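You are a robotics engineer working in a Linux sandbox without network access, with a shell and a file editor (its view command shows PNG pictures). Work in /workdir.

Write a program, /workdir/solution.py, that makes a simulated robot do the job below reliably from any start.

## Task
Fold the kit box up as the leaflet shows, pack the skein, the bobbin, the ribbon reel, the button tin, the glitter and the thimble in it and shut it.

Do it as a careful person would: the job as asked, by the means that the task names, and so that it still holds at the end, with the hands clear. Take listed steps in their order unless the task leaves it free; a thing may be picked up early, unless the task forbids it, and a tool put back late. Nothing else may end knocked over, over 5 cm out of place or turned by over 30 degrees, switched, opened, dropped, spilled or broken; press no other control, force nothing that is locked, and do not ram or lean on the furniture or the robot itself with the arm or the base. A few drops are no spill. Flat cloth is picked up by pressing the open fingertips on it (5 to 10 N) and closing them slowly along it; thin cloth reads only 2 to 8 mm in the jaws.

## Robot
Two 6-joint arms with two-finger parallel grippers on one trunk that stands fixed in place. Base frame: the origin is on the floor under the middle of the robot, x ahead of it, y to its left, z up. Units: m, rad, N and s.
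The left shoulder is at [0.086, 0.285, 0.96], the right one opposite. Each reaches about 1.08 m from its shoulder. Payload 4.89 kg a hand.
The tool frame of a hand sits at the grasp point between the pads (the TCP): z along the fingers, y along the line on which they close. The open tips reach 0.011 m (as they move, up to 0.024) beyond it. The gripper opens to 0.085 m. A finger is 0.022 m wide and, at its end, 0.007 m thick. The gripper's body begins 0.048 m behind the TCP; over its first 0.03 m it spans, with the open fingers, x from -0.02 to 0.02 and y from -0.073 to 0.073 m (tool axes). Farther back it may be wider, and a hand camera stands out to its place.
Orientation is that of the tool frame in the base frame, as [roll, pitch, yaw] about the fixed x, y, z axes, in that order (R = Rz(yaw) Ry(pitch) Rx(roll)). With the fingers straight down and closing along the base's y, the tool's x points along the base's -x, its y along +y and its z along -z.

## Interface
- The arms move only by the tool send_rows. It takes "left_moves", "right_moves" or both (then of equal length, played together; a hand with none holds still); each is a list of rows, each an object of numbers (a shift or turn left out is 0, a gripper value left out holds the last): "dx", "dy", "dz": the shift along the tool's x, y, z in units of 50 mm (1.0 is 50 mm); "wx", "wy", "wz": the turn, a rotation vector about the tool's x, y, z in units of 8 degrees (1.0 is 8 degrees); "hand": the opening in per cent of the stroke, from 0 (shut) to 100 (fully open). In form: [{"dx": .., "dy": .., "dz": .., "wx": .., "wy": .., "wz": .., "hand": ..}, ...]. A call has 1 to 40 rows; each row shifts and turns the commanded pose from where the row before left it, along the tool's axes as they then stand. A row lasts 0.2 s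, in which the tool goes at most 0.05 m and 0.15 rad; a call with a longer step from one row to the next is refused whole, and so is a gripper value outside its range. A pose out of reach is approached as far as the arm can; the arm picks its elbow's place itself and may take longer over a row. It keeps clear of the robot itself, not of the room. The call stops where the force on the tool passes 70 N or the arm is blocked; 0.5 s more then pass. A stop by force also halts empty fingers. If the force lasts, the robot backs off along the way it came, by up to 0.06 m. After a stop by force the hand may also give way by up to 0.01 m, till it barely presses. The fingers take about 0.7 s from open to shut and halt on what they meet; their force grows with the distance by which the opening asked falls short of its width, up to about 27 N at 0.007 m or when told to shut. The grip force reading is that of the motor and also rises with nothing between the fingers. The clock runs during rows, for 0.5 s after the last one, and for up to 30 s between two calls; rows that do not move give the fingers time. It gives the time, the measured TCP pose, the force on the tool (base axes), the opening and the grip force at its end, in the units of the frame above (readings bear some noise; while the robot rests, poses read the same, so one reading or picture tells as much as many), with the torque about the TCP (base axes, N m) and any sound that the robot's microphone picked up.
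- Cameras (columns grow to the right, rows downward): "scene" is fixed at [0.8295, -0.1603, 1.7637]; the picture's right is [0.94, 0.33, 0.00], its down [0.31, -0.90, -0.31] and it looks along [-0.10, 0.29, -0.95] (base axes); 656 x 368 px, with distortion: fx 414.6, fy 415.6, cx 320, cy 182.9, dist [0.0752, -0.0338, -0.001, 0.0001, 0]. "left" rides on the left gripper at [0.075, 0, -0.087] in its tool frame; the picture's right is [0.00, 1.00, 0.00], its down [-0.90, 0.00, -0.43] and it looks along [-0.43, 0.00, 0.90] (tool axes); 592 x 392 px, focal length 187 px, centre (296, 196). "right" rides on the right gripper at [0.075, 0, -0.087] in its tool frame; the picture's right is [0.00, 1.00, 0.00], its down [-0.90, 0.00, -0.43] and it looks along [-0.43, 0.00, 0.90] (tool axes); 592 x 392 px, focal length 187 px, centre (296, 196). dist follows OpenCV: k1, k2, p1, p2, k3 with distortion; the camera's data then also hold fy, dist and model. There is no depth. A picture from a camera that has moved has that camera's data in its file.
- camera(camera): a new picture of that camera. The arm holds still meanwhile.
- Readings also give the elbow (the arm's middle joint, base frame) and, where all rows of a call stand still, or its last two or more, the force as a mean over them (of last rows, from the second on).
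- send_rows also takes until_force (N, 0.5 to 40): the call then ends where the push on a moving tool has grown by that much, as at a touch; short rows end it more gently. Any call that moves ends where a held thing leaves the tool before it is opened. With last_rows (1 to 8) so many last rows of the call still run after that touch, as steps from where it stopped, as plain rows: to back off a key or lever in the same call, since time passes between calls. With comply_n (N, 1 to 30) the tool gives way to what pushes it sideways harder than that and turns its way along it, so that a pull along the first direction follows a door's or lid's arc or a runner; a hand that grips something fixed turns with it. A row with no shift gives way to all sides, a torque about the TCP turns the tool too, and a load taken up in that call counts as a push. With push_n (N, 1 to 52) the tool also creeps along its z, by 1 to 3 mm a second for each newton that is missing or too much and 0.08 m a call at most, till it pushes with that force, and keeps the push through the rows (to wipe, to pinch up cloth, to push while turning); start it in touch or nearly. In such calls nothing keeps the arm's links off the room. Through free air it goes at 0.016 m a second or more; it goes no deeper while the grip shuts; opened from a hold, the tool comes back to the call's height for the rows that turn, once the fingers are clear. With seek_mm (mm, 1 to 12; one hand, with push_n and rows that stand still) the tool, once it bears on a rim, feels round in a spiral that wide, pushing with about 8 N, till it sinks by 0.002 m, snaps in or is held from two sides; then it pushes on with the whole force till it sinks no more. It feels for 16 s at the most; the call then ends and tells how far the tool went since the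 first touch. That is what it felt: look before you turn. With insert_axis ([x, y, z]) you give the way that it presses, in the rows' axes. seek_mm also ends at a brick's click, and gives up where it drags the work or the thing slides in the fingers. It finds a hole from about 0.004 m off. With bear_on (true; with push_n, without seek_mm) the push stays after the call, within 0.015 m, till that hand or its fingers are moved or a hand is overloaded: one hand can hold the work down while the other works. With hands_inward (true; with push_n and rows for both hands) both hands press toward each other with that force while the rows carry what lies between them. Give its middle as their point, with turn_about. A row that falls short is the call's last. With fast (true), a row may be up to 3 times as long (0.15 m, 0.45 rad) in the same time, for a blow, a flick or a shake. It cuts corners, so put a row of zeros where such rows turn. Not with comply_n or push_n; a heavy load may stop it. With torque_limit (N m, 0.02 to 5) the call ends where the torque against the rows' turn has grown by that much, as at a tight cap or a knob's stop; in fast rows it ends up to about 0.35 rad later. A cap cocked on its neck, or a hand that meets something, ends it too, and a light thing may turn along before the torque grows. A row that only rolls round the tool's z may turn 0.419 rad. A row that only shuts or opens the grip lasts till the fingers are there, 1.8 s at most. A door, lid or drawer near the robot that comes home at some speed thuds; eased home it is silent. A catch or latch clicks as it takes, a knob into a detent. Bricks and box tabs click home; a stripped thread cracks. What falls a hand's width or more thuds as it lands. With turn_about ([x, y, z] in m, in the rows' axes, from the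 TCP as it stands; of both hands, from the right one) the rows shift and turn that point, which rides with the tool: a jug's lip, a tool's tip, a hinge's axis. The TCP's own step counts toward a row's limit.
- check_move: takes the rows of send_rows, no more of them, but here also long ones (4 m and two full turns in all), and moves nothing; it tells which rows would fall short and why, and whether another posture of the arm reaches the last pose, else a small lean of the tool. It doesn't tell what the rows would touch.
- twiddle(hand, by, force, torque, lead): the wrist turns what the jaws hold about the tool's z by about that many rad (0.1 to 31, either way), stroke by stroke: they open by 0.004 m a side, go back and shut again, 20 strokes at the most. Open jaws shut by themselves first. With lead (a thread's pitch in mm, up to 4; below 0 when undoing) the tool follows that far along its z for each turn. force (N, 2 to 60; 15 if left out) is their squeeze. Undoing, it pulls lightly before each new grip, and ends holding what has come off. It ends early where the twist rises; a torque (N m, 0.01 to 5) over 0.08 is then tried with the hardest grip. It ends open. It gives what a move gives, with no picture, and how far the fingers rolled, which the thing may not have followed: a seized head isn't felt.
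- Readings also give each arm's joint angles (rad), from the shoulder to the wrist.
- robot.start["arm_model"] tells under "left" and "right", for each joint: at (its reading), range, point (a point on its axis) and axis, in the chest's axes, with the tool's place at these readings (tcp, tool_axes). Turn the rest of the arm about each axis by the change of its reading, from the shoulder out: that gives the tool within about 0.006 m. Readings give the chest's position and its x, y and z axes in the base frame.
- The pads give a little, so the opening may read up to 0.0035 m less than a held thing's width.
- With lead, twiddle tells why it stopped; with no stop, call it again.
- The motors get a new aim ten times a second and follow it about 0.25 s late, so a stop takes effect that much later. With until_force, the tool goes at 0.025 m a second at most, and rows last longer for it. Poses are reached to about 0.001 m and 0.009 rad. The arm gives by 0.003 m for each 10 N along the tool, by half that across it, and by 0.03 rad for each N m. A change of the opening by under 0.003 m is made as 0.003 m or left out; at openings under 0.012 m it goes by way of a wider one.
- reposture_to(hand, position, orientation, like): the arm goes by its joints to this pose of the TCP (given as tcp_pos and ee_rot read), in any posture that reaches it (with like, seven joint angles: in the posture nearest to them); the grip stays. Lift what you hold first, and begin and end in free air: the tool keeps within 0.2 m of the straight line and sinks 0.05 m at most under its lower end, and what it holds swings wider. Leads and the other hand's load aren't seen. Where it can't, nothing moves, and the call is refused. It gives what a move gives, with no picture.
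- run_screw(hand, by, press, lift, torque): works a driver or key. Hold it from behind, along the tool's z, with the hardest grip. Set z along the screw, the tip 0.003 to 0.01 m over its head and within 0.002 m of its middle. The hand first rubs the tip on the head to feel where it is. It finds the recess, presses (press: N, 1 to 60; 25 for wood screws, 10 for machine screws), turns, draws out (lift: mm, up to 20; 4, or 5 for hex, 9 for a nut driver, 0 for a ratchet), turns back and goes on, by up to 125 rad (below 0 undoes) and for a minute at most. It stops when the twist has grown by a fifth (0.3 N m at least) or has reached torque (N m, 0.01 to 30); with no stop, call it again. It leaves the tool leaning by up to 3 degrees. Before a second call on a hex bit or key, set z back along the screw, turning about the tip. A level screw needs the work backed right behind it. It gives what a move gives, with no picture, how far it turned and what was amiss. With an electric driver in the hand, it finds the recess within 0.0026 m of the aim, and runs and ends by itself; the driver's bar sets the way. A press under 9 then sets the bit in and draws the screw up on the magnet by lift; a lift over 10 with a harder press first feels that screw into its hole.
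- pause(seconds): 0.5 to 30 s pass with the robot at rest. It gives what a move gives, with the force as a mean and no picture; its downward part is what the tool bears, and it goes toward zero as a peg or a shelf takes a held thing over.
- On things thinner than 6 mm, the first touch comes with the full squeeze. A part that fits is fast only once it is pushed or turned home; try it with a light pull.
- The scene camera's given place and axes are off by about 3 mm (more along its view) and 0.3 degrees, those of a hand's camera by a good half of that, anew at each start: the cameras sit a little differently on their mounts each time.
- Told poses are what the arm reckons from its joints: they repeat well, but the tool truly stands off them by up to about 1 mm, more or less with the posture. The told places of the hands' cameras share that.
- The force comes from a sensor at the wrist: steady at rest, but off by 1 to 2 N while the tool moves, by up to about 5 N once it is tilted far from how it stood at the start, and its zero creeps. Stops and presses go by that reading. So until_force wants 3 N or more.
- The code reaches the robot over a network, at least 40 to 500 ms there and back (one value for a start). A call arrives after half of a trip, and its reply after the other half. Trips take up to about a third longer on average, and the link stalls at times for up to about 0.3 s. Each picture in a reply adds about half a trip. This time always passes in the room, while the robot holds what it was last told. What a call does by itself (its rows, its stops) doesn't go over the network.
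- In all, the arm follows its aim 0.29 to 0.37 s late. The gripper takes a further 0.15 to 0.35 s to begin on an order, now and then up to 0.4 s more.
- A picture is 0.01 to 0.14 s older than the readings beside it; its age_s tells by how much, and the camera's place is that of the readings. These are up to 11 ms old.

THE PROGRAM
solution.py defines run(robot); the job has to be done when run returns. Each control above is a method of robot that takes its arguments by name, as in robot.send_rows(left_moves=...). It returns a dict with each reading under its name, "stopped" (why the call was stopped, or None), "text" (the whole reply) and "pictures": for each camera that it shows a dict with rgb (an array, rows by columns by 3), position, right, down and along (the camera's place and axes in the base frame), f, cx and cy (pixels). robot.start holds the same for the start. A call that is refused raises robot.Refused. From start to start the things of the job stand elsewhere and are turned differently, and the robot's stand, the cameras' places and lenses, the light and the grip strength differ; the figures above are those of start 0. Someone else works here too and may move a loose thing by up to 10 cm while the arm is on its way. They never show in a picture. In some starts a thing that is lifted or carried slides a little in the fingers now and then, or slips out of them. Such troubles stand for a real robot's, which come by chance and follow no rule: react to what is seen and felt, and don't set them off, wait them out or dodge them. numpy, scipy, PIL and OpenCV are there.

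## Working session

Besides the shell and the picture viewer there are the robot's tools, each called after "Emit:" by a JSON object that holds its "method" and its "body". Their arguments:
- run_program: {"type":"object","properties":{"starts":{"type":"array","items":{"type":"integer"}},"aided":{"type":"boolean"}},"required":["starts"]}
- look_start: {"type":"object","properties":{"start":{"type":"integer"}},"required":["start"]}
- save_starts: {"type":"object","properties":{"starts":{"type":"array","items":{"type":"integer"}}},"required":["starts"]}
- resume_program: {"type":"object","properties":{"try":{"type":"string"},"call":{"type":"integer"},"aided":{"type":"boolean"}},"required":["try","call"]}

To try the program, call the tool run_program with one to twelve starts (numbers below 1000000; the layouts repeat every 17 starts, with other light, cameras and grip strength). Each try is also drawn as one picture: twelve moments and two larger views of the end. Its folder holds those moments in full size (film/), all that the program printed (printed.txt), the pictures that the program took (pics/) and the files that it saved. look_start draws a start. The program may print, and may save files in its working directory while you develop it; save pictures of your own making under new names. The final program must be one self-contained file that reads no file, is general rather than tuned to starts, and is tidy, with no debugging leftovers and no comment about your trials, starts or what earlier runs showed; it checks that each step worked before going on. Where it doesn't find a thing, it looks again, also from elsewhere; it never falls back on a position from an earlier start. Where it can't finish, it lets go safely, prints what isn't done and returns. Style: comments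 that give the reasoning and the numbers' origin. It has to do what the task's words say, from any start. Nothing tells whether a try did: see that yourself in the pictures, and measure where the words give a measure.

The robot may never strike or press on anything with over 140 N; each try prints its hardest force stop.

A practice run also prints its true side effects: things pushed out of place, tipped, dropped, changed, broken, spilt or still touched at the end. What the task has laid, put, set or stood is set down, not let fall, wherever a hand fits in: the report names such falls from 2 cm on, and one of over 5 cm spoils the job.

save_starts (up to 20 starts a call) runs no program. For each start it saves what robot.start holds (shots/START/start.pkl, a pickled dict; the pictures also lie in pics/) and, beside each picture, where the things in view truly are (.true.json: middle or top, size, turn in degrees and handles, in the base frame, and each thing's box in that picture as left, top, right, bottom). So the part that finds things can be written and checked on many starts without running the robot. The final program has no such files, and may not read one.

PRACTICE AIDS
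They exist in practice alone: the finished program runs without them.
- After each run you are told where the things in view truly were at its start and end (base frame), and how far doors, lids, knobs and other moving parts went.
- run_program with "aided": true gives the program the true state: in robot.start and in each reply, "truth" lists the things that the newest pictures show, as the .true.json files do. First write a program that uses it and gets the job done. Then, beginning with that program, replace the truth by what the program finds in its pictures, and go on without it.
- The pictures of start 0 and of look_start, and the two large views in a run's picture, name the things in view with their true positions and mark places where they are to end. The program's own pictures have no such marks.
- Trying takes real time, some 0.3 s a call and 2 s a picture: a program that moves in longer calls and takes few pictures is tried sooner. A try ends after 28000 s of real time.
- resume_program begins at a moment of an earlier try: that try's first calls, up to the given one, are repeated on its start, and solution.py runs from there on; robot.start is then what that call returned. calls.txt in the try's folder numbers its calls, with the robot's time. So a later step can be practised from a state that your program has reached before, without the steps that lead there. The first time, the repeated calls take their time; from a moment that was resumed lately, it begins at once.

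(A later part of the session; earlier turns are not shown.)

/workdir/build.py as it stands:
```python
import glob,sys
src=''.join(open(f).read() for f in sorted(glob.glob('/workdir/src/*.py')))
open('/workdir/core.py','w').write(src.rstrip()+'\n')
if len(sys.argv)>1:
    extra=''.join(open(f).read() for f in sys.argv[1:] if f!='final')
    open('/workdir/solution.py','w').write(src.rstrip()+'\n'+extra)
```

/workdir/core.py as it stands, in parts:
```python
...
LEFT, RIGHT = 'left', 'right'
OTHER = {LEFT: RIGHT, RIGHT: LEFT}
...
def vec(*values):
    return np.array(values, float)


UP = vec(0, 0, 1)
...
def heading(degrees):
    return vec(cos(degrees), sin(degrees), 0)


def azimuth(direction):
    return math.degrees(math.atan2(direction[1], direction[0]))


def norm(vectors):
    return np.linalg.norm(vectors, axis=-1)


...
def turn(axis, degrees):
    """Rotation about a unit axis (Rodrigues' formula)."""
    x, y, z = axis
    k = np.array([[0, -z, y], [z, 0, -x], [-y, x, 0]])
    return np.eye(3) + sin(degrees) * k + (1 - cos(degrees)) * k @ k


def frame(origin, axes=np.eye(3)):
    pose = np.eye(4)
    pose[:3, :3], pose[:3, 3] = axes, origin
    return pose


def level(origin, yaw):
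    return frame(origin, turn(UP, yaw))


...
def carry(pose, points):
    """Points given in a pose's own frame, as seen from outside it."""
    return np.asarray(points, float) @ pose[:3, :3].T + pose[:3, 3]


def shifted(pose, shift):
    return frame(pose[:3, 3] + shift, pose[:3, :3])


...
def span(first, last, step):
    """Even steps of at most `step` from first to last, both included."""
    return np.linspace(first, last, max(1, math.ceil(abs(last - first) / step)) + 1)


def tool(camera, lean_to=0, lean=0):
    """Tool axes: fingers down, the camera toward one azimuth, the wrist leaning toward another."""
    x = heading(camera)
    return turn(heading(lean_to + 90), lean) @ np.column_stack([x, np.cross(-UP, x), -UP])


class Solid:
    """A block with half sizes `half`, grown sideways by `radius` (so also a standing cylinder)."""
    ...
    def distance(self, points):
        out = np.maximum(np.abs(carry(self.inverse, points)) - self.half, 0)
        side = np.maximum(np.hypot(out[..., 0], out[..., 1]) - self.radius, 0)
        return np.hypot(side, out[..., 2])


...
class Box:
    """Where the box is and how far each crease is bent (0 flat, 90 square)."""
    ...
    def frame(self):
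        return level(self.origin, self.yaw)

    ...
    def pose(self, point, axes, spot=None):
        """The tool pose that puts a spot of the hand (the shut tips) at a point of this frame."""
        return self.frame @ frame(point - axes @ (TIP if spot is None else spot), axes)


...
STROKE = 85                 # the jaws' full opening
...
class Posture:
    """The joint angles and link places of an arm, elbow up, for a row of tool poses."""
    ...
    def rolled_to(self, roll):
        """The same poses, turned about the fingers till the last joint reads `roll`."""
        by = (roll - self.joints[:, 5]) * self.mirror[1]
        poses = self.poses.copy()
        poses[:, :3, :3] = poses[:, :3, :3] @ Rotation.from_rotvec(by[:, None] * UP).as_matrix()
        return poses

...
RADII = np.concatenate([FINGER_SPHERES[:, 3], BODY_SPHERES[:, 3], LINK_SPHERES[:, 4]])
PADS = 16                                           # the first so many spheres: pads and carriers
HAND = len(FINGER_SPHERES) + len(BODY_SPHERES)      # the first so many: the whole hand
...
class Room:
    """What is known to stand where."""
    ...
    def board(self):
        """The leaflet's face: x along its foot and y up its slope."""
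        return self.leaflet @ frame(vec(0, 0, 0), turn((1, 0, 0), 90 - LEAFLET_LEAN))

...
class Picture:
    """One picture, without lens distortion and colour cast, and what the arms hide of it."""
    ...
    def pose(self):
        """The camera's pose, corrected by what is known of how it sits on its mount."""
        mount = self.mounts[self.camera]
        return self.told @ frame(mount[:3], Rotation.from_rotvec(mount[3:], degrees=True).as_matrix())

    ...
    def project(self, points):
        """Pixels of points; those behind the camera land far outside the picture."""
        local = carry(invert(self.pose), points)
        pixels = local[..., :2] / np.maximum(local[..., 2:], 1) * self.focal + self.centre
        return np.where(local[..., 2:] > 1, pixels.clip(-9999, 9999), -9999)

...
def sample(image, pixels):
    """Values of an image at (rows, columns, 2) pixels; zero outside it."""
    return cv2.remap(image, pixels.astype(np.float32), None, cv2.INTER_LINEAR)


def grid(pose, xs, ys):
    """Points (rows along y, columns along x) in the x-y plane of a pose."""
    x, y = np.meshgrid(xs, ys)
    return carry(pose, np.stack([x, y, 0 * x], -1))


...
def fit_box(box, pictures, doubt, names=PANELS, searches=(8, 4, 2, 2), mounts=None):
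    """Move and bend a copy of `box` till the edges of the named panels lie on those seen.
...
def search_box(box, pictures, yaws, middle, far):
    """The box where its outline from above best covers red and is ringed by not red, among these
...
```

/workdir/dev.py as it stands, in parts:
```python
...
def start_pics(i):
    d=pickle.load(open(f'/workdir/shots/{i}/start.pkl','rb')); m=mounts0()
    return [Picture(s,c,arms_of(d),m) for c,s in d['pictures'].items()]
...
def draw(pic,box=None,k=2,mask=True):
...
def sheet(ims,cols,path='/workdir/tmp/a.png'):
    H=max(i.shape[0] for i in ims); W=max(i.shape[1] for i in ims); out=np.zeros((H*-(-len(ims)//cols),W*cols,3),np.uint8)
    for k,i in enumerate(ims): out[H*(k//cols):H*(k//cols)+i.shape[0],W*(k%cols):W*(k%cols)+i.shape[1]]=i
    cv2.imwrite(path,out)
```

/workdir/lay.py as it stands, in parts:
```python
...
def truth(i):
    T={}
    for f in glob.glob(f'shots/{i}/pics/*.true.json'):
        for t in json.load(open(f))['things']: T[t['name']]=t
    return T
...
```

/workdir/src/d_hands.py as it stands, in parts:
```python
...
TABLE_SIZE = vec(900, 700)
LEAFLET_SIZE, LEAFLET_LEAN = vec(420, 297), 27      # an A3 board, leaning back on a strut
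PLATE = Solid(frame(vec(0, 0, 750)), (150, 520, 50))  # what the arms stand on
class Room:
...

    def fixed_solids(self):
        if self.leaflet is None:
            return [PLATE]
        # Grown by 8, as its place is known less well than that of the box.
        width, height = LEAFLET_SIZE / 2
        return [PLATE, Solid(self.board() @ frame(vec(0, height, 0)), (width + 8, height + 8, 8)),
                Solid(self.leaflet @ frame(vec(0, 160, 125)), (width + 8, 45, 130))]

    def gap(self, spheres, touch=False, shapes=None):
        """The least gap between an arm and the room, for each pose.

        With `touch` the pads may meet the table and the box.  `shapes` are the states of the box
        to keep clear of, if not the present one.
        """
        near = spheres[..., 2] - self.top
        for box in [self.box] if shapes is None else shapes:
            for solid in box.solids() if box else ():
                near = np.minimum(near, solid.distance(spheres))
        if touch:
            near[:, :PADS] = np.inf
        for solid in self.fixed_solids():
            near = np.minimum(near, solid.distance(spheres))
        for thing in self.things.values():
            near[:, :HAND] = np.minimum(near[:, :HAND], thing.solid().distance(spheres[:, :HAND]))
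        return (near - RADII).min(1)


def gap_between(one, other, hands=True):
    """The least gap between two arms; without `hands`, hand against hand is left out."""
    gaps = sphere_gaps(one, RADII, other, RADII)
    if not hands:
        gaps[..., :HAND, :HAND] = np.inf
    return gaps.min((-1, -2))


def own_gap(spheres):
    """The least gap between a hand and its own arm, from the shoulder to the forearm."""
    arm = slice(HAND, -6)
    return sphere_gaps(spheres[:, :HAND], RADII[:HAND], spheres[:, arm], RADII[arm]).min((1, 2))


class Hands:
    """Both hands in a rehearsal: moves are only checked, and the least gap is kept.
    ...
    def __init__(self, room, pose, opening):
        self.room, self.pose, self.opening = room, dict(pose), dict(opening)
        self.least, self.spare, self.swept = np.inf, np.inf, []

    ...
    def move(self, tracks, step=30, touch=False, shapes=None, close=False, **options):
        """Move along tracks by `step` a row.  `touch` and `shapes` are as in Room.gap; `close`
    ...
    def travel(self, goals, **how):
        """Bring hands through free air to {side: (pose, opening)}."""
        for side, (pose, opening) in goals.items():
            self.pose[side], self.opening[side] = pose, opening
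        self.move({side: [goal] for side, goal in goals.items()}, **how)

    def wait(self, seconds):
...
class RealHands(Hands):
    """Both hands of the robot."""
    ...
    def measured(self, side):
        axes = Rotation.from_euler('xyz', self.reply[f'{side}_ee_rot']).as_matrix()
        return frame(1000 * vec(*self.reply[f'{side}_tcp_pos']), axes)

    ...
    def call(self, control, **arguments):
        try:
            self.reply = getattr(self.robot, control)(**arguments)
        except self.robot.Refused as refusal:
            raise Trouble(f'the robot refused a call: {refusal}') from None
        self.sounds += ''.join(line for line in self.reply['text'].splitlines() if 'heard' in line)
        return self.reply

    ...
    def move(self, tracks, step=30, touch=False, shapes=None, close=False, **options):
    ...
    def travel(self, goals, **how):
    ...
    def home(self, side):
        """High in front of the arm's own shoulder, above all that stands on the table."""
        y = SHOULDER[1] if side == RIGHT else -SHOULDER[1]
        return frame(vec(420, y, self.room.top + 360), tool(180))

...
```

View /workdir/tmp/a.png

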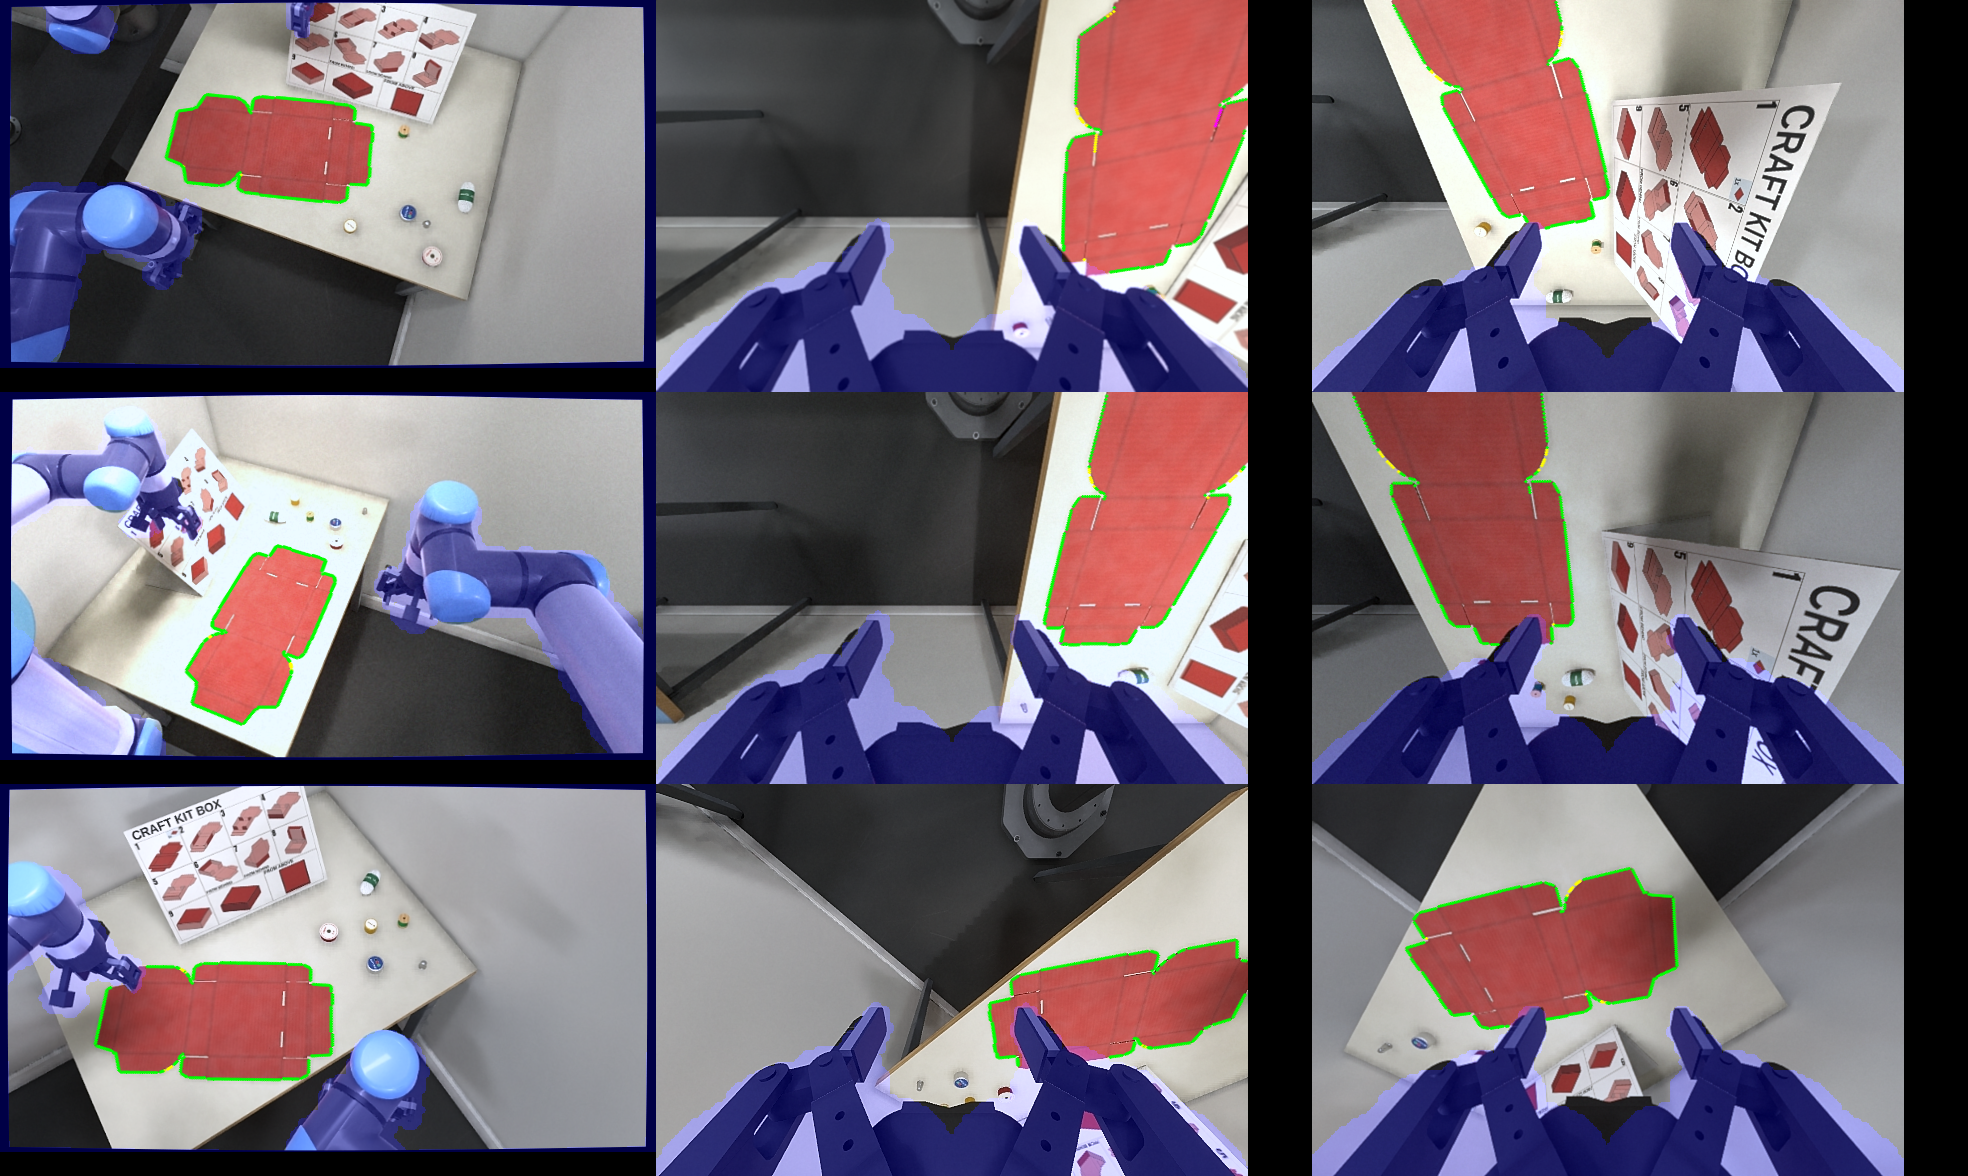

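```bash
cd /workdir; cut -c1-170 runs/022_start0/printed.txt | sed 's/left //g;s/right //g'; echo; cut -c1-150 runs/021_start0/printed.txt | head -24; echo; cut -c1-150 runs/030_start0/printed.txt | grep -v look
```

```text
62 lean l tip [46.8 -5.3 58.3] F [-0.1  0.9  3.8] w 0.0  
63 round r tip [ 93.9 -14.3  74.9] F [  2.  -13.    7.1] w 0.0  
64 press r tip [ 88.1 -15.   51.8] F [  8.7 -14.4  29.1] w 0.0  
65   look BOX [-0.3  2.9  1. ] y91.0 t0; front wall=91; inner wall=57; wall top=46
66 b65 l tip [59.2 -5.7 13.9] F [-6.5  1.3  5.5] w 0.0  
66  r tip [ 93.3 -10.1  51.8] F [ 6.  -7.6 27.4] w 0.0  
67   look BOX [-0.3  3.9  1. ] y91.0 t0; front wall=91; inner wall=82; wall top=72
68 u68 l tip [65.4 -5.8 13.9] F [-7.  -0.1  3.2] w 0.0  
68 u68 r tip [ 88.  -13.9  49.5] F [12.9 -6.  26.1] w 0.0  
69   look BOX [-0.3  3.9  1. ] y91.0 t0; front wall=91; inner wall=88; wall top=74
70 u73 l tip [68.2 -5.4 14.3] F [-11.6   2.    0.3] w 0.0  
70 u73 r tip [ 85.8 -12.8  49.8] F [14.2 -3.4 25.6] w 0.0  
71   look BOX [-2.3  4.9  1. ] y91.0 t0; front wall=90; inner wall=93; wall top=75
72 u77 l tip [73.1 -5.4 17.3] F [-12.6   1.4   0.1] w 0.0  
72 u77 r tip [ 86.  -12.7  49.9] F [16.3 -1.7 25. ] w 0.0  
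73   look BOX [-2.3  4.9  1. ] y91.0 t0; front wall=90; inner wall=105; wall top=69
74 u81 l tip [76.  -5.5 18.4] F [-12.7  -0.6  -0.2] w 0.0  
74 u81 r tip [ 85.  -12.6  49.8] F [17.7 -0.5 25. ] w 0.0  
75   look BOX [-3.3  4.9  1. ] y91.0 t0; front wall=90; inner wall=109; wall top=71
76 u84 l tip [76.1 -5.5 18.4] F [-21.    0.4  -0.5] w 0.0  
76 u84 r tip [ 85.  -12.6  49.8] F [22.7 -0.6 24. ] w 0.0  
77   look BOX [-3.3  4.9  1. ] y91.0 t0; front wall=90; inner wall=109; wall top=71
78 u87 l tip [76.3 -5.5 18.4] F [-30.8   1.2  -0.2] w 0.0  
78 u87 r tip [ 85.  -12.6  49.8] F [23.3 -0.6 23.7] w 0.0  
79   look BOX [-3.3  4.9  1. ] y91.0 t0; front wall=90; inner wall=109; wall top=71
80 u89 l tip [76.9 -5.9 18.3] F [-35.9   1.6   1.4] w 0.0  
80 u89 r tip [ 85.7 -12.9  49.8] F [28.5  0.9 22.6] w 0.0  
81   look BOX [-2.3  4.9  1. ] y91.0 t0; front wall=90; inner wall=109; wall top=72
82 drag l tip [77.2 -6.1 16. ] F [-24.    1.2  12.9] w 0.0  
82 drag r tip [ 85.5 -13.2  50. ] F [14.5 -2.8 24.2] w 0.0  
83   look BOX [-2.3  4.9  1. ] y91.0 t0; front wall=90; inner wall=105; wall top=75
84 flat r tip [ 85.7 -11.2  50.9] F [13.4  1.6 26.4] w 0.0  ['heard: click, click']
85   look BOX [-0.3  4.9  1. ] y91.0 t0; front wall=90; inner wall=97; wall top=84
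86 away l tip [54.4 -5.7 16.8] F [-0.8 -0.   0.2] w 0.0  
86 away r tip [ 87.  -11.   50.9] F [-0.9 -1.3 28.7] w 0.0  
87   look BOX [-0.3  4.9  2. ] y91.0 t0; front wall=90; inner wall=92; wall top=87
88 away r tip [84.3 -5.2 98.2] F [0.8 0.9 0.6] w 0.0  
89   look BOX [-1.3  4.9  2. ] y91.0 t0; front wall=89; inner wall=92; wall top=87

62 lean l tip [46.8  8.  58.6] F [ 0.  -1.5  3.6] w 0.0  
63 round r tip [ 92.6 -17.8  71. ] F [1.1 0.6 1.1] w 0.0  
64 press r tip [ 85.7 -17.7  51.8] F [ 2.5 -4.2 30.4] w 0.0  
65   look left BOX [-0.3  1.9  1. ] y91.0 t0; front wall=91; inner wall=38; wall top=57
66 b65 l tip [59.3  8.4 13.3] F [-5.7  1.2  4.3] w 0.0  
66  r tip [ 91.3 -13.8  53.1] F [ 3.1 -1.7 28. ] w 0.0  
67   look left BOX [-0.3  1.9  1. ] y91.0 t0; front wall=90; inner wall=63; wall top=91
68 u68 l tip [64.3  8.4 13.7] F [-10.1   0.6   2.2] w 0.0  
68  r tip [ 92.1 -13.6  53. ] F [ 5.6 -1.3 27.8] w 0.0  
69   look left BOX [-0.3  1.9  1. ] y91.0 t0; front wall=89; inner wall=63; wall top=96
70 u73 l tip [67.2  8.4 14.2] F [-15.6   1.   -1.4] w 0.0  
70  r tip [ 93.8 -13.9  53. ] F [10.4 -0.3 26.9] w 0.0  
71   look left BOX [1.7 3.9 1. ] y89.0 t0; front wall=89; inner wall=68; wall top=93
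72 u77 l tip [71.2  8.8 15.8] F [-15.8   1.6  -3.4] w 0.0  
72  r tip [ 94.3 -14.2  53.1] F [11.  -0.7 27.4] w 0.0  
73   look left BOX [3.7 5.9 1. ] y88.0 t0; front wall=90; inner wall=77; wall top=85
74 u81 l tip [74.1  8.7 17.6] F [-18.5   1.5  -2.9] w 0.0  
74  r tip [ 95.  -14.3  53. ] F [13.6 -0.7 26.5] w 0.0  
75   look left BOX [5.7 6.9 1. ] y87.0 t0; front wall=90; inner wall=82; wall top=82
76 u84 l tip [76.6  8.7 18.6] F [-19.    1.9  -2.1] w 0.0  
76  r tip [ 95.8 -14.5  52.9] F [15.9 -0.7 26.1] w 0.0  
77   look left BOX [6.7 7.9 1. ] y86.0 t0; front wall=90; inner wall=87; wall top=78
78 u87 l tip [79.5  8.5 19.4] F [-21.8   0.4  -0.1] w 0.0  
78  r tip [ 96.6 -15.   53.3] F [18.2 -0.8 26.1] w 0.0  

154 e41 l tip [ 16.   50.4 150. ] F [-2.  -0.7  1.8] w 0.0  
156 free r tip [130.7 -65.5 170.5] F [ 0.2 -0.5  0.3] w 0.0  
158 e29 l tip [ 34.1  50.5 126.3] F [-1.6 -0.4  2.6] w 0.0  
160 on corner r tip [ 51.9 -24.8  94.8] F [ 0.5 -0.1  1.5] w 0.0536  
162 behind l tip [-124.2  -24.6   89.9] F [-0.8  0.7  0.5] w 0.0  
163 backstop l tip [-96.5 -24.9  38.3] F [-3.1  0.4  1.4] w 0.07  
165 tuck(19, 92) r tip [ 52.5 -25.3  87. ] F [2.4 0.8 2.1] w 0.05  
165  l tip [-95.7 -25.   30.5] F [-2.8 -0.3  0.3] w 0.07  
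167 tuck(18, 104) r tip [ 50.6 -25.6  85. ] F [3.1 0.7 1.5] w 0.0452  
167  l tip [-96.  -24.9  30.5] F [-4.2 -0.3  0.6] w 0.07  
169 tuck(12, 104) r tip [ 52.8 -24.7  70.8] F [2.3 0.5 1.5] w 0.0452  
169  l tip [-95.8 -24.9  30.5] F [-3.6 -0.4  0.8] w 0.07  
171 tuck(9, 104, 20) r tip [ 53.3 -25.3  65. ] F [2.2 0.6 1.5] w 0.0444  
171  l tip [-95.7 -24.9  30.5] F [-3.6 -0.5 -0.2] w 0.07  
173 e6 r tip [ 59.3 -25.   61.1] F [ 0.3 -0.4  1.1] w 0.0512  
173  l tip [-95.3 -24.7  30.4] F [-0.8  0.2  0. ] w 0.07  
175 e3 r tip [ 62.1 -25.4  55.9] F [ 0.2 -0.2  1.1] w 0.0564  
175  l tip [-95.4 -24.8  30.3] F [-0.9  0.6  0.2] w 0.07  
177 e0 r tip [ 65.  -24.9  51.9] F [ 0.8 -0.1  2.2] w 0.0596  
177  l tip [-95.3 -24.7  30.3] F [-0.9 -0.2  0.2] w 0.07  
179 e-1.5 r tip [ 65.1 -25.   50.4] F [ 0.7 -1.1  2.2] w 0.0592  
179  l tip [-95.4 -24.7  30.3] F [-1.1 -0.2  0.3] w 0.07  
181 held r tip [ 65.1 -25.   50. ] F [ 0.6 -0.9  1.7] w 0.0596  
182 up r tip [ 65.  -24.9  59.5] F [ 0.1 -0.3  0.3] w 0.0592  
184 up r tip [ 64.7 -24.9 109.4] F [ 0.7 -0.8  0.3] w 0.0592  
186 away l tip [-120.6  -24.7   30.7] F [-0.4 -0.4  0.9] w 0.07  
190 held r tip [ 64.5 -24.8 109.2] F [ 0.5 -0.7  0.4] w 0.0592  
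```

```bash
cd /workdir; cat > t_leaf.py <<'E'
from dev import *
ims=[]
for i,k in ((15,0),(16,0),(6,0),(3,0)):
    P=start_pics(i); T=lay.truth(i)['leaflet']; print(T)
    room=Room(); room.leaflet=level(vec(*np.array(T['centre'][:2])*1000,740)-96.5*heading(T['yaw']+90),T['yaw'])
    g=grid(room.board(),np.arange(-240,240,0.6),np.arange(320,-20,-0.6))
    im=np.clip(sample(P[k].rgb,P[k].project(g)),0,255).astype(np.uint8)[:,:,::-1].copy()
    for x in range(-200,201,50): cv2.line(im,(int((x+240)/.6),0),(int((x+240)/.6),999),(255,0,0),1)
    for y in range(0,301,50): cv2.line(im,(0,int((320-y)/.6)),(999,int((320-y)/.6)),(255,0,0),1)
    ims.append(im)
sheet(ims,2)
E
python3 t_leaf.py
```

```text
{'name': 'leaflet', 'centre': [0.789, 0.584, 0.873], 'size': [0.42, 0.193, 0.265], 'yaw': 5.0, 'tilt': 0, 'foot_top_z': [0.74, 1.005], 'box': [269, 125, 456, 353]}
{'name': 'leaflet', 'centre': [0.645, 0.545, 0.873], 'size': [0.42, 0.193, 0.265], 'yaw': -1.0, 'tilt': 0, 'foot_top_z': [0.74, 1.005], 'box': [298, 143, 508, 353]}
{'name': 'leaflet', 'centre': [0.718, 0.532, 0.873], 'size': [0.42, 0.193, 0.265], 'yaw': -4.0, 'tilt': 0, 'foot_top_z': [0.74, 1.005], 'box': [294, 109, 563, 338]}
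{'name': 'leaflet', 'centre': [0.575, 0.493, 0.873], 'size': [0.42, 0.193, 0.265], 'yaw': 1.0, 'tilt': 0, 'foot_top_z': [0.74, 1.005], 'box': [253, 0, 446, 334]}
```

View /workdir/tmp/a.png

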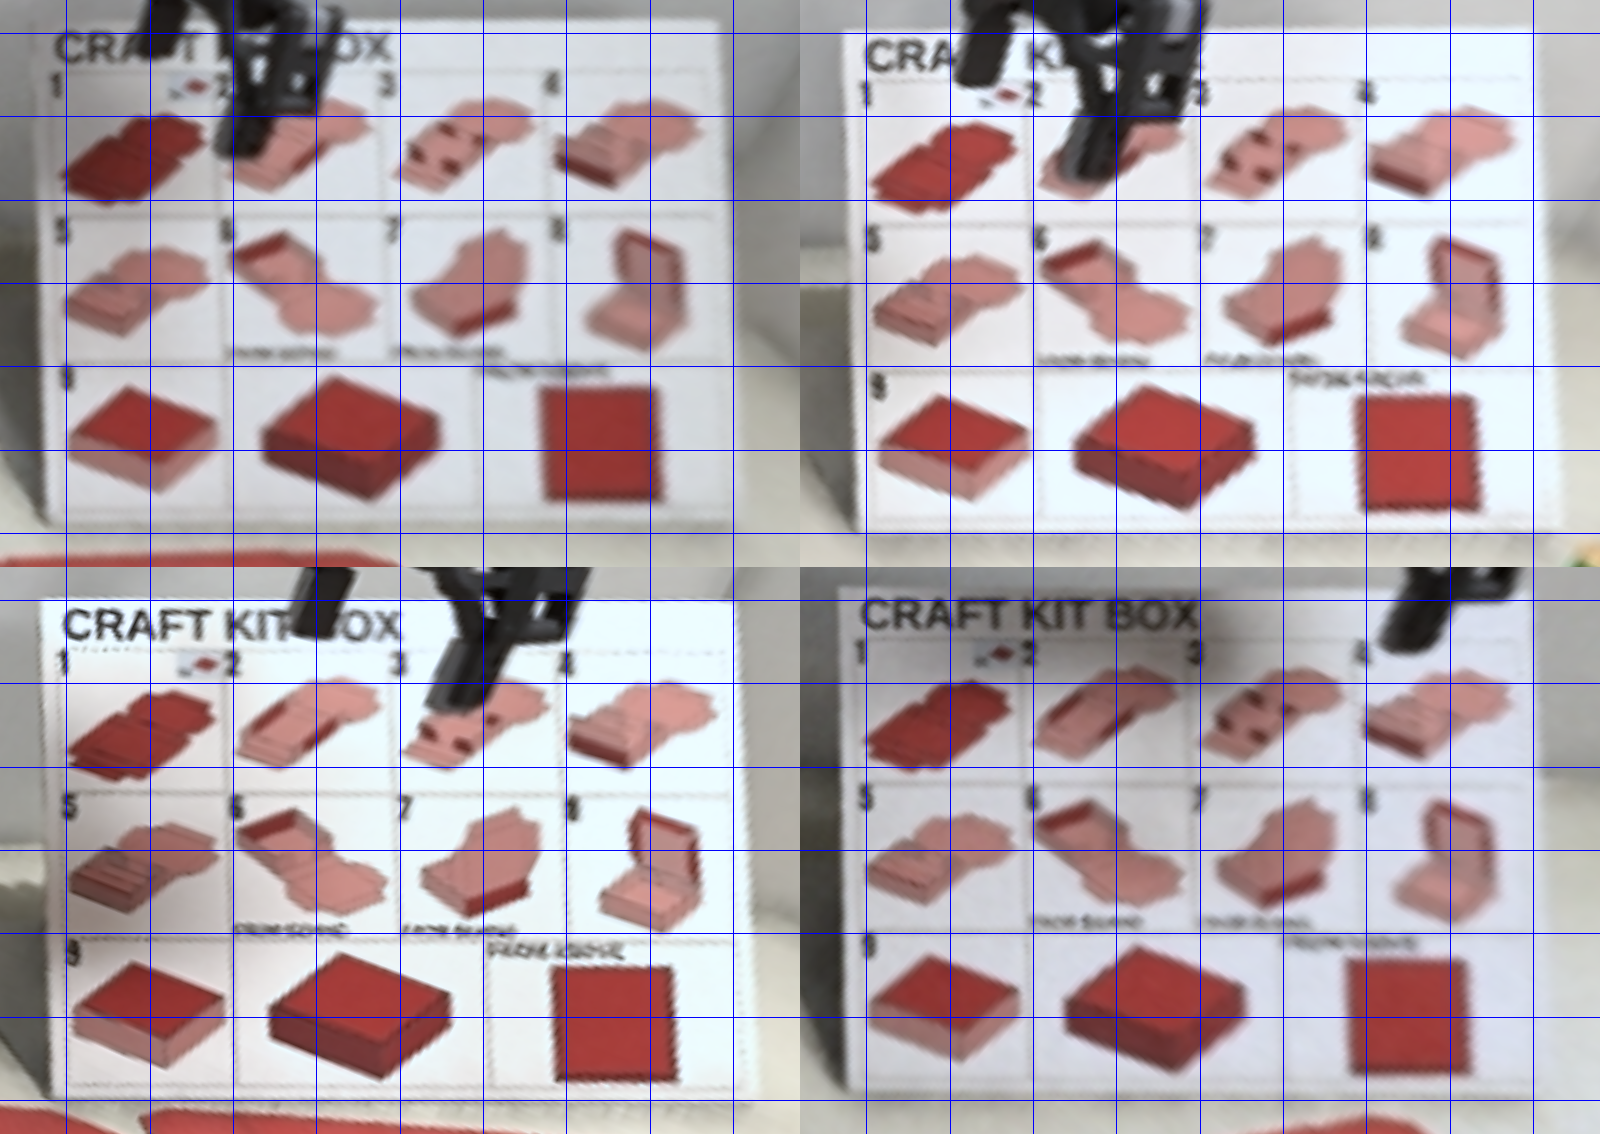

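```bash
cd /workdir/src; sed -i 's/LEAFLET_SIZE, LEAFLET_LEAN = vec(420, 297), 27 /LEAFLET_SIZE, LEAFLET_LEAN = vec(420, 297), 28 /' d_hands.py
cat > f_room.py <<'E'
# ---------------------------------------------------------------------------------------------
# Finding the table and the leaflet
# ---------------------------------------------------------------------------------------------

def best_place(score, middle, yaw, far, wide):
    """The level frame that scores best within `far` of `middle` and `wide` of `yaw`, on ever finer
    grids.  score(origins, axes, step) rates many origins for one turn."""
    step = 18
    while step > 1:
        offsets = span(-far, far, step)
        origins = grid(frame(middle), offsets, offsets).reshape(-1, 3)
        best = -np.inf
        for angle in yaw + span(-wide, wide, step / 4):
            scores = score(origins, turn(UP, angle), step)
            if scores.max() > best:
                best, found = scores.max(), (origins[scores.argmax()], angle)
        (middle, yaw), far, wide, step = found, 2 * step, step / 2, step / 2
    return level(middle, yaw), best


def mean_seen(pictures, values):
    """For each row, the mean over its points of what the pictures that show them give.
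    values(picture) returns them, and how clear the view of each is."""
    pairs = [values(picture) for picture in pictures]
    total = sum(value * clear for value, clear in pairs)
    return (total / np.maximum(sum(clear for _, clear in pairs), 1)).mean(1)


def find_table(pictures, box):
    """The table's near right corner, from the fall in brightness over its near and right edge.
    The blank lies roughly along the table with its lid toward the robot."""
    edge = np.array([(x, 0, 0, 0, 1, 0) for x in span(20, 700, 40)]
                    + [(0, y, 0, 1, 0, 0) for y in span(20, 660, 40)])
    # The brightest channel makes the red card as bright as the table.
    light = {picture: np.log(picture.rgb.max(2) + 15) for picture in pictures}

    def score(origins, axes, step):
        def fall(picture):
            inner, outer = (picture.project(origins[:, None] + (edge[:, :3] + way * edge[:, 3:])
                                            @ axes.T) for way in vec(1, -1) * max(step, 4))
            value = sample(light[picture], inner) - sample(light[picture], outer)
            return value.clip(-0.6, 0.6), sample(picture.clear, inner) * sample(picture.clear, outer)
        return mean_seen(pictures, fall)

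    return best_place(score, carry(box.frame, (-400, -200, 0)), box.yaw, 330, 45)[0]


# The middles of the leaflet's eleven drawings, and bare paper between and around them: x along the
# foot from its middle, y up the board.
DRAWINGS = [(-153, 219), (-53, 225), (49, 224), (148, 224), (-152, 140), (-51, 141), (50, 140),
            (152, 137), (-152, 51), (-25, 51), (128, 46)]
BARE_PAPER = [(-103, 200), (-2, 200), (99, 200), (-205, 180), (205, 180), (-100, 100), (0, 100),
              (100, 100), (-92, 20), (62, 50), (195, 50), (-205, 90), (0, 280), (-150, 275)]


def find_leaflet(pictures, box):
    """The leaflet's frame, from the pattern of its red drawings; None if that is not seen."""
    points = np.insert(np.array(DRAWINGS + BARE_PAPER, float), 2, 0, axis=1)
    points = points @ turn((1, 0, 0), 90 - LEAFLET_LEAN).T
    sign = np.repeat([1, -1], [len(DRAWINGS), len(BARE_PAPER)])
    ink = {}
    for picture in pictures:
        # Blurred by about 14 on the board, a drawing is reddest at its middle.
        blur = 14 * picture.focal[0] / max(norm(picture.pose[:3, 3] - box.origin), 350)
        red = np.clip((picture.redness - 0.06) / 0.08, 0, 1) * picture.clear
        ink[picture] = (2 * cv2.GaussianBlur(red, (0, 0), blur)
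                        / np.maximum(cv2.GaussianBlur(picture.clear, (0, 0), blur), 0.1) - 1)

    def score(origins, axes, step):
        def match(picture):
            pixels = picture.project(origins[:, None] + points @ axes.T)
            return sign * sample(ink[picture], pixels), sample(picture.clear, pixels)
        return mean_seen(pictures, match)

    leaflet, match = best_place(score, box.origin, 0, 560, 180)
    return leaflet if match > 0.55 else None


E
cd ..; python3 build.py; cat > t_room.py <<'E'
from dev import *
ims=[]
for i in range(17):
    P=start_pics(i)
    b=search_box(Box((0,0,740),0),P,range(-180,180,4),vec(600,100),560)
    b,sd=fit_box(b,P,dict(x=20,y=20,z=20,yaw=5),mounts=vec(2,2,3,.25,.25,.25))
    t=time.time(); tb=find_table(P,b); t1=time.time()
    old=core.best_place
    def bp(*a):
        r=old(*a); bp.s=r[1]; return r
    core.best_place=bp; lf=find_leaflet(P,b); core.best_place=old; t2=time.time()
    T=lay.truth(i).get('leaflet'); e=''
    if T and lf is not None: e=(lf[:2,3]-(np.array(T['centre'][:2])*1000-96.5*heading(T['yaw']+90)[:2]),round(azimuth(lf[:,0])-T['yaw'],1))
    print(i,tb[:2,3],round(azimuth(tb[:,0]),1),'leaf',round(bp.s,2),e,'%.1f %.1f'%(t1-t,t2-t1))
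    im=draw(P[0],None,1,False); r=Room(); r.leaflet=lf
    cv2.polylines(im,[P[0].project(carry(tb,[(0,0,0),(900,0,0),(900,700,0),(0,700,0)])).round().astype(np.int32)],True,(0,255,0))
    if lf is not None: cv2.polylines(im,[P[0].project(carry(r.board(),[(-210,0,0),(210,0,0),(210,297,0),(-210,297,0)])).round().astype(np.int32)],True,(255,0,0))
    ims.append(cv2.resize(im,None,fx=.6,fy=.6,interpolation=cv2.INTER_AREA))
sheet(ims,5)
E
python3 t_room.py
```

```text
0 [228.92  -2.21] -0.3 leaf 0.76 (array([2.55, 0.75]), -0.6) 0.4 1.7
1 [180.64 139.67] -0.2 leaf 0.75  0.5 1.6
2 [181.19 146.63] -0.2 leaf 0.72  0.4 1.5
3 [228.35  -7.14] 0.0 leaf 0.76 (array([-0.8 ,  4.78]), 0.1) 0.4 1.4
4 [234.05 139.54] 0.3 leaf 0.7 (array([0.21, 1.1 ]), 0.2) 0.4 1.4
5 [232.05 -30.3 ] -44.8 leaf 0.65 (array([4.26, 0.25]), 0.1) 0.4 1.4
6 [233.9  43.7] -0.1 leaf 0.72 (array([-0.67,  3.61]), -0.5) 0.4 1.5
7 [226.32 -24.09] -45.2 leaf 0.52  0.5 1.6
8 [230.08  90.2 ] 0.1 leaf 0.59 (array([-4.13,  1.  ]), -0.6) 0.5 1.5
9 [232.3   45.94] -0.2 leaf 0.6 (array([-5.85, -0.76]), 0.2) 0.5 1.6
10 [229.58 -30.31] -44.8 leaf 0.68  0.5 1.6
11 [185.81 192.54] 0.4 leaf 0.67  0.4 1.6
12 [283.9   42.21] 0.3 leaf 0.8 (array([-2.54,  4.19]), -0.0) 0.5 1.7
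13 [231.45 -29.63] -44.7 leaf 0.76  0.5 1.6
14 [177.38 147.67] -0.4 leaf 0.71 (array([-1.92,  6.16]), 0.0) 0.4 1.8
15 [229.07  46.22] -0.3 leaf 0.65 (array([1.36, 5.22]), 0.1) 0.5 1.6
16 [232.94  41.51] 0.0 leaf 0.68 (array([ 3.17, -0.6 ]), -2.7) 0.5 1.7
```

View /workdir/tmp/a.png

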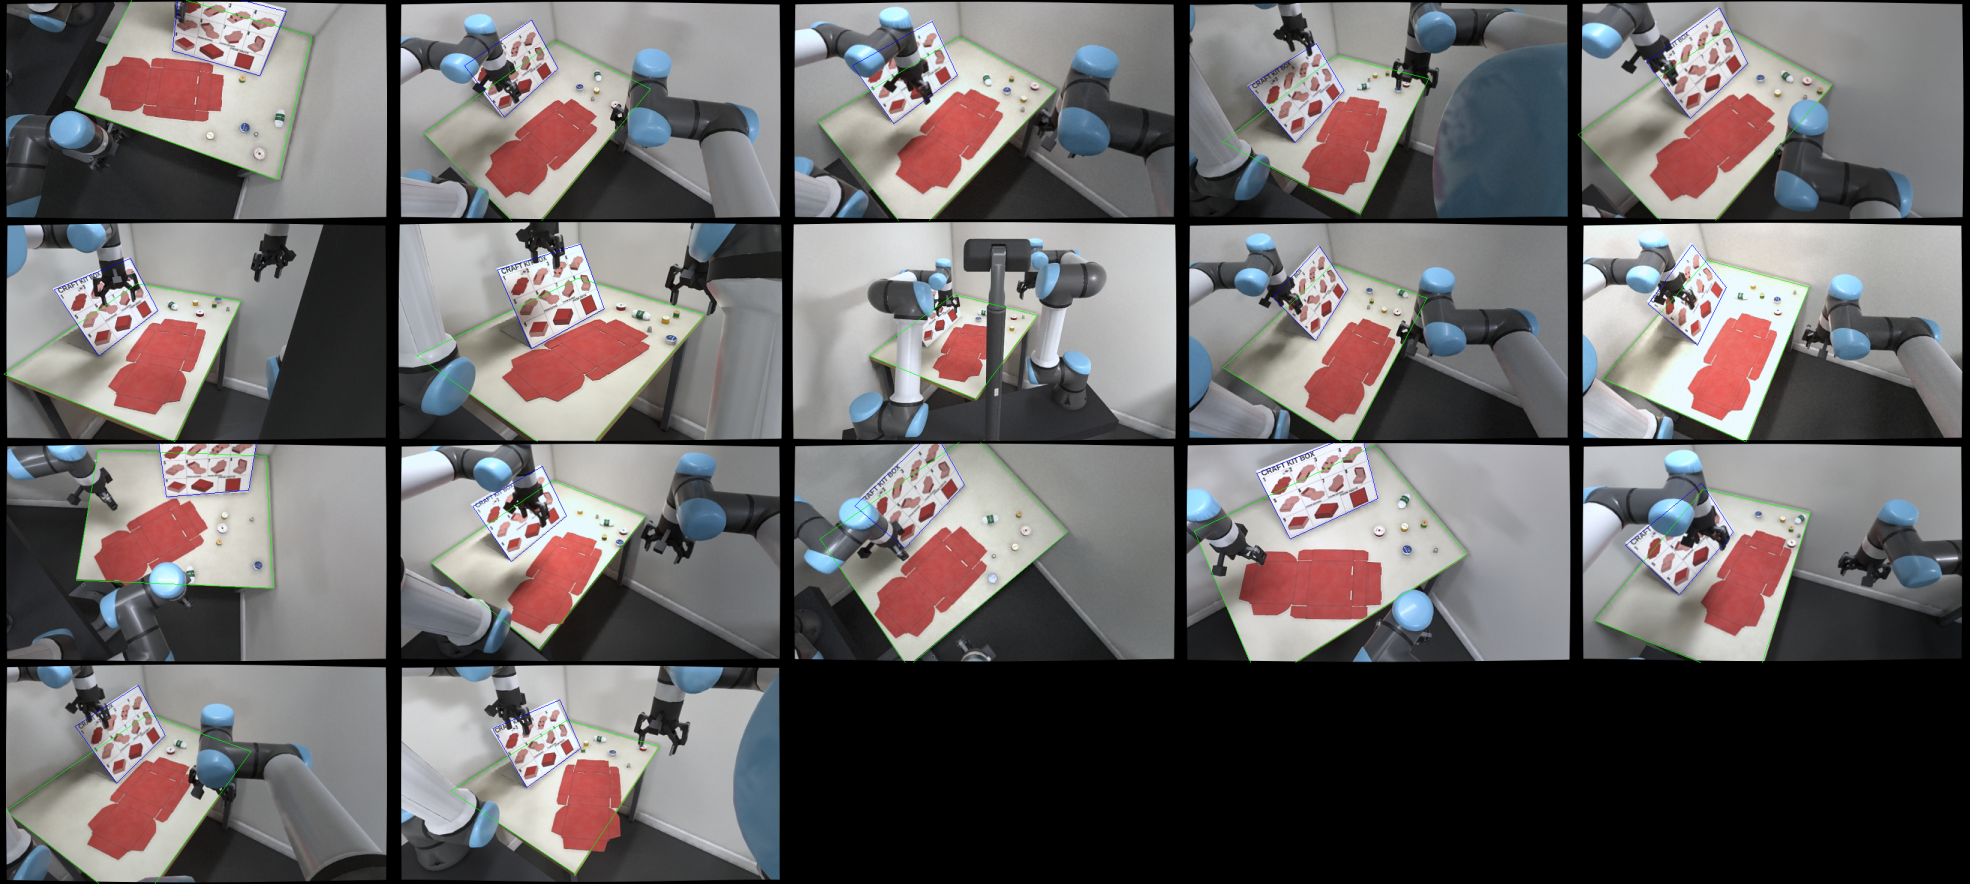

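```bash
cd /workdir/src; python3 - <<'E'
s=open('d_hands.py').read()
a=s.index('    def fixed_solids(self):'); b=s.index('def gap_between')
s=s[:a]+'''    def fixed_solids(self):
        solids = [PLATE]
        if self.table is not None:
            # The table stands in a corner, with walls behind its far and its left edge.
            length, width = TABLE_SIZE
            solids += [Solid(self.table @ frame(vec(length + 520, 0, 0)), (500, 2000, 2000)),
                       Solid(self.table @ frame(vec(0, width + 520, 0)), (2000, 500, 2000))]
        if self.leaflet is None:
            # Till the leaflet is found, it might stand anywhere.
            return solids + [Solid(frame(vec(1200, 0, self.top)), (950, 2000, 270))]
        # Grown by 6, as its place is known less well than that of the box.
        width, height = LEAFLET_SIZE / 2
        return solids + [
            Solid(self.board() @ frame(vec(0, height, -3)), (width + 6, height + 6, 8)),
            Solid(self.leaflet @ frame(vec(0, 160, 125)), (width + 6, 45, 130))]

    def gap(self, spheres, touch=False, shapes=None):
        """The least gap between an arm and the room, for each pose.

        With `touch` the pads may meet the table and the box, and a gap to these counts fourfold:
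        a hand at work on them is always near.  `shapes` are the states of the box to keep clear
        of, if not the present one.
        """
        near = spheres[..., 2] - self.top
        for box in [self.box] if shapes is None else shapes:
            for solid in box.solids() if box else ():
                near = np.minimum(near, solid.distance(spheres))
        gaps = near - RADII
        if touch:
            gaps[:, :PADS] = np.inf
            gaps *= 4
        for solid in self.fixed_solids():
            gaps = np.minimum(gaps, solid.distance(spheres) - RADII)
        gaps = gaps.min(1)
        for thing in self.things.values():
            gaps = np.minimum(gaps, (thing.solid().distance(spheres[:, :HAND]) - RADII[:HAND]).min(1))
        return gaps


'''+s[b:]
s=s.replace("self.least, self.spare, self.swept = np.inf, np.inf, []","self.least, self.spare, self.swept, self.first = np.inf, np.inf, [], {}")
s=s.replace('''            self.pose[side], self.opening[side] = pose, opening
        self.move(''','''            self.pose[side], self.opening[side] = pose, opening
            self.first.setdefault(side, (pose, opening))
        self.move(''')
open('d_hands.py','w').write(s)
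E
cat > h_plan.py <<'E'
# ---------------------------------------------------------------------------------------------
# Choosing how to do a step
# ---------------------------------------------------------------------------------------------

CAMERA = vec(75, 0, -87)    # where a hand's camera sits, in the tool frame
# Standard errors of a camera's place and turn on its mount, from the robot's description.
MOUNT_DOUBT = vec(2, 2, 3, 0.25, 0.25, 0.25)


class Stand:
    """A place for the hand that does not act: it travels to `above` and goes on to `pose`."""

    def __init__(self, cost, pose, above=None):
        self.cost, self.pose, self.above = cost, pose, pose if above is None else above


class Job:
    """The robot, what it knows of the room, and the means to plan a step."""

    def __init__(self, robot):
        self.room = Room()
        self.hands = RealHands(robot, self.room)
        self.mounts = {camera: np.zeros(6) for camera in (LEFT, RIGHT, 'scene')}

    @property
    def box(self):
        return self.room.box

    def pictures_in(self, reply):
        arms = [Posture(side, self.hands.measured(side)).spheres(self.hands.width(side))
                for side in OTHER]
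        return [Picture(shot, camera, arms, self.mounts) for camera, shot in reply['pictures'].items()]

    def picture(self, camera):
        pictures = self.pictures_in(self.hands.call('camera', camera=camera))
        return next(picture for picture in pictures if picture.camera == camera)

    def rehearse(self, script, arguments, sides=OTHER):
        """Play a script on the model, with these hands only.  Returns them, or None if it fails."""
        trial = copy.copy(self)
        trial.room = copy.copy(self.room)
        trial.room.box, trial.room.things = copy.deepcopy(self.box), dict(self.room.things)
        trial.hands = Hands(trial.room, {side: self.hands.pose[side] for side in sides},
                            {side: self.hands.opening[side] for side in sides})
        try:
            script(trial, *arguments)
        except NoWay:
            return None
        return trial.hands

    def plan(self, script, variants, stands=None, shapes=None):
        """The cheapest way to do a step: (cost, arguments, rehearsal, stand), or None.

        `variants` are (cost, arguments) for the script.  With `stands`, the first argument is the
        one hand that the script moves, and stands(side) lists places for the other; `shapes` are
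        then the states of the box that it must keep clear of.
        """
        def risk(gap, spare):
            # Gaps under 25 and joints near their stops cost extra, on the scale of the variants.
            return np.where((gap < 0) | (spare < 1), np.inf,
                            (np.clip(25 - gap, 0, 25) / 8) ** 2 + 2 * np.clip(2 - spare, 0, 1))

        best, rated = (np.inf,), {}
        for cost, arguments in sorted(variants, key=lambda variant: variant[0]):
            if cost >= best[0]:
                break
            trial = self.rehearse(script, arguments, arguments[:1] if stands else OTHER)
            if trial is None:
                continue
            cost += risk(trial.least, trial.spare)
            if not stands:
                best = min(best, (cost, arguments, trial, None), key=lambda way: way[0])
                continue
            other = OTHER[arguments[0]]
            if other not in rated:
                places = stands(other)
                posture = Posture(other, [[stand.above, stand.pose] for stand in places])
                spheres = posture.spheres(0)
                gaps = np.minimum(self.room.gap(spheres, True, shapes), own_gap(spheres))
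                costs = [stand.cost for stand in places] + risk(
                    gaps.reshape(-1, 2).min(1), posture.spare.reshape(-1, 2).min(1))
                rated[other] = [(costs[i], places[i], spheres[2 * i:2 * i + 2]) for i in costs.argsort()]
            swept = np.concatenate(trial.swept)
            for more, stand, spheres in rated[other]:
                if cost + more >= best[0]:
                    break
                # A few poses of the acting hand rule out most places quickly.
                if cost + more + risk(gap_between(swept[::10], spheres[1]).min(), 2) < best[0]:
                    gap = min(gap_between(swept, spheres[1]).min(), gap_between(swept[0], spheres[0]))
                    best = min(best, (cost + more + risk(gap, 2), arguments, trial, stand),
                               key=lambda way: way[0])
        return best if best[0] < np.inf else None

    def parking(self, side):
        """Places in the air for an idle hand: where it is, or high up on its own side."""
        here, outward = self.hands.pose[side], 1 if side == LEFT else -1
        stands = [Stand(0, here)] if self.room.gap(self.hands.spheres(side))[0] > 25 else []
        for x, y in itertools.product((300, 450, 600), (100, 250, 400, 550)):
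            place = vec(x, outward * y, self.room.top + 340)
            posture = Posture(side, frame(place, tool(180)))
            pose = posture.rolled_to(Posture(side, here).joints[:, 5].clip(-2.5, 2.5))[0]
            stands.append(Stand(1 + norm(place - here[:3, 3]) / 400, pose))
        return stands

    def effort(self, side, axes, place):
        """A small cost for the way from where a hand is to a place and turn."""
        rolls = Posture(side, [self.hands.pose[side], frame(place, axes)]).joints[:, 5]
        return abs(rolls[1] - rolls[0]) / 6 + norm(place - self.hands.pose[side][:3, 3]) / 1000

    def begin(self, way):
        """Bring both hands to where a planned step starts."""
        _, arguments, trial, stand = way
        goals = dict(trial.first)
        if stand is not None:
            other = OTHER[arguments[0]]
            pinning = stand.above is not stand.pose
            goals[other] = stand.above, 0 if pinning else self.hands.opening[other]
        self.hands.travel(goals)

    def view(self, target, distance, sides=OTHER, cameras=range(0, 360, 45)):
        """A picture of a point from about straight above, by a hand whose camera stands toward
        one of these azimuths.  Returns None if no hand gets there."""
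        # This line of sight passes through the part of the picture that the fingers leave free.
        spot = CAMERA + distance * vec(-0.1, 0, 1)

        def look_from(job, side, axes):
            job.hands.travel({side: (frame(target - axes @ spot, axes), STROKE)})

        variants = []
        for side, camera, lean in itertools.product(sides, cameras, (0, 15, 30, 45)):
            axes = tool(camera, azimuth(self.hands.home(side)[:3, 3] * (0, 1, 0) - target), lean)
            variants.append((lean / 8 + self.effort(side, axes, target - axes @ spot), (side, axes)))
        way = self.plan(look_from, variants, self.parking)
        if way is None:
            return None
        self.begin(way)
        return self.picture(way[1][0])


E
cd ..; cat > d_survey.py <<'E'


import pickle
def run(robot):
    job=Job(robot); H=job.hands; room=job.room; rec=[]
    orig=Job.pictures_in
    def pin(self,reply):
        rec.append({k:v for k,v in reply.items() if k!='arm_model'}); return orig(self,reply)
    Job.pictures_in=pin
    P=job.pictures_in(robot.start)
    H.move({s:[shifted(H.pose[s],UP*max(5,room.top+330-H.pose[s][2,3]))] for s in OTHER},step=45)
    b=search_box(Box((0,0,740),0),P,range(-180,180,4),vec(600,100),560)
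    b,sd=fit_box(b,P,dict(x=20,y=20,z=20,yaw=5),mounts=MOUNT_DOUBT); room.box=b
    room.table=find_table(P,b); room.leaflet=find_leaflet(P,b)
    print('leaflet',room.leaflet is not None)
    ty=azimuth(room.table[:,0])
    for side,cam in ((LEFT,-90),(LEFT,90),(RIGHT,90),(RIGHT,-90)):
        p=job.view(carry(b.frame,(-30,0,0)),260 if room.leaflet is not None else 430,[side],[b.yaw+cam+d for d in (0,-20,20)])
        print(side,cam,p is not None,H.reply['time_s'])
        if p: P.append(p)
        if room.leaflet is None: room.leaflet=find_leaflet(P,b)
    p=job.view(carry(room.table,(720,200,0)),280); print(H.reply['time_s'])
    T={}
    for r in rec:
        for t in (r.get('truth') or []): T[t['name']]=t
    names=['skein','bobbin','ribbon reel','button tin','glitter','thimble']
    for n in names[::2]:
        if n in T: print(n,job.view(1000*vec(*T[n]['centre']),170) is not None,H.reply['time_s'])
    pickle.dump(rec,open('rec.pkl','wb'))
E
python3 build.py d_survey.py
```

```text
(no output)
```

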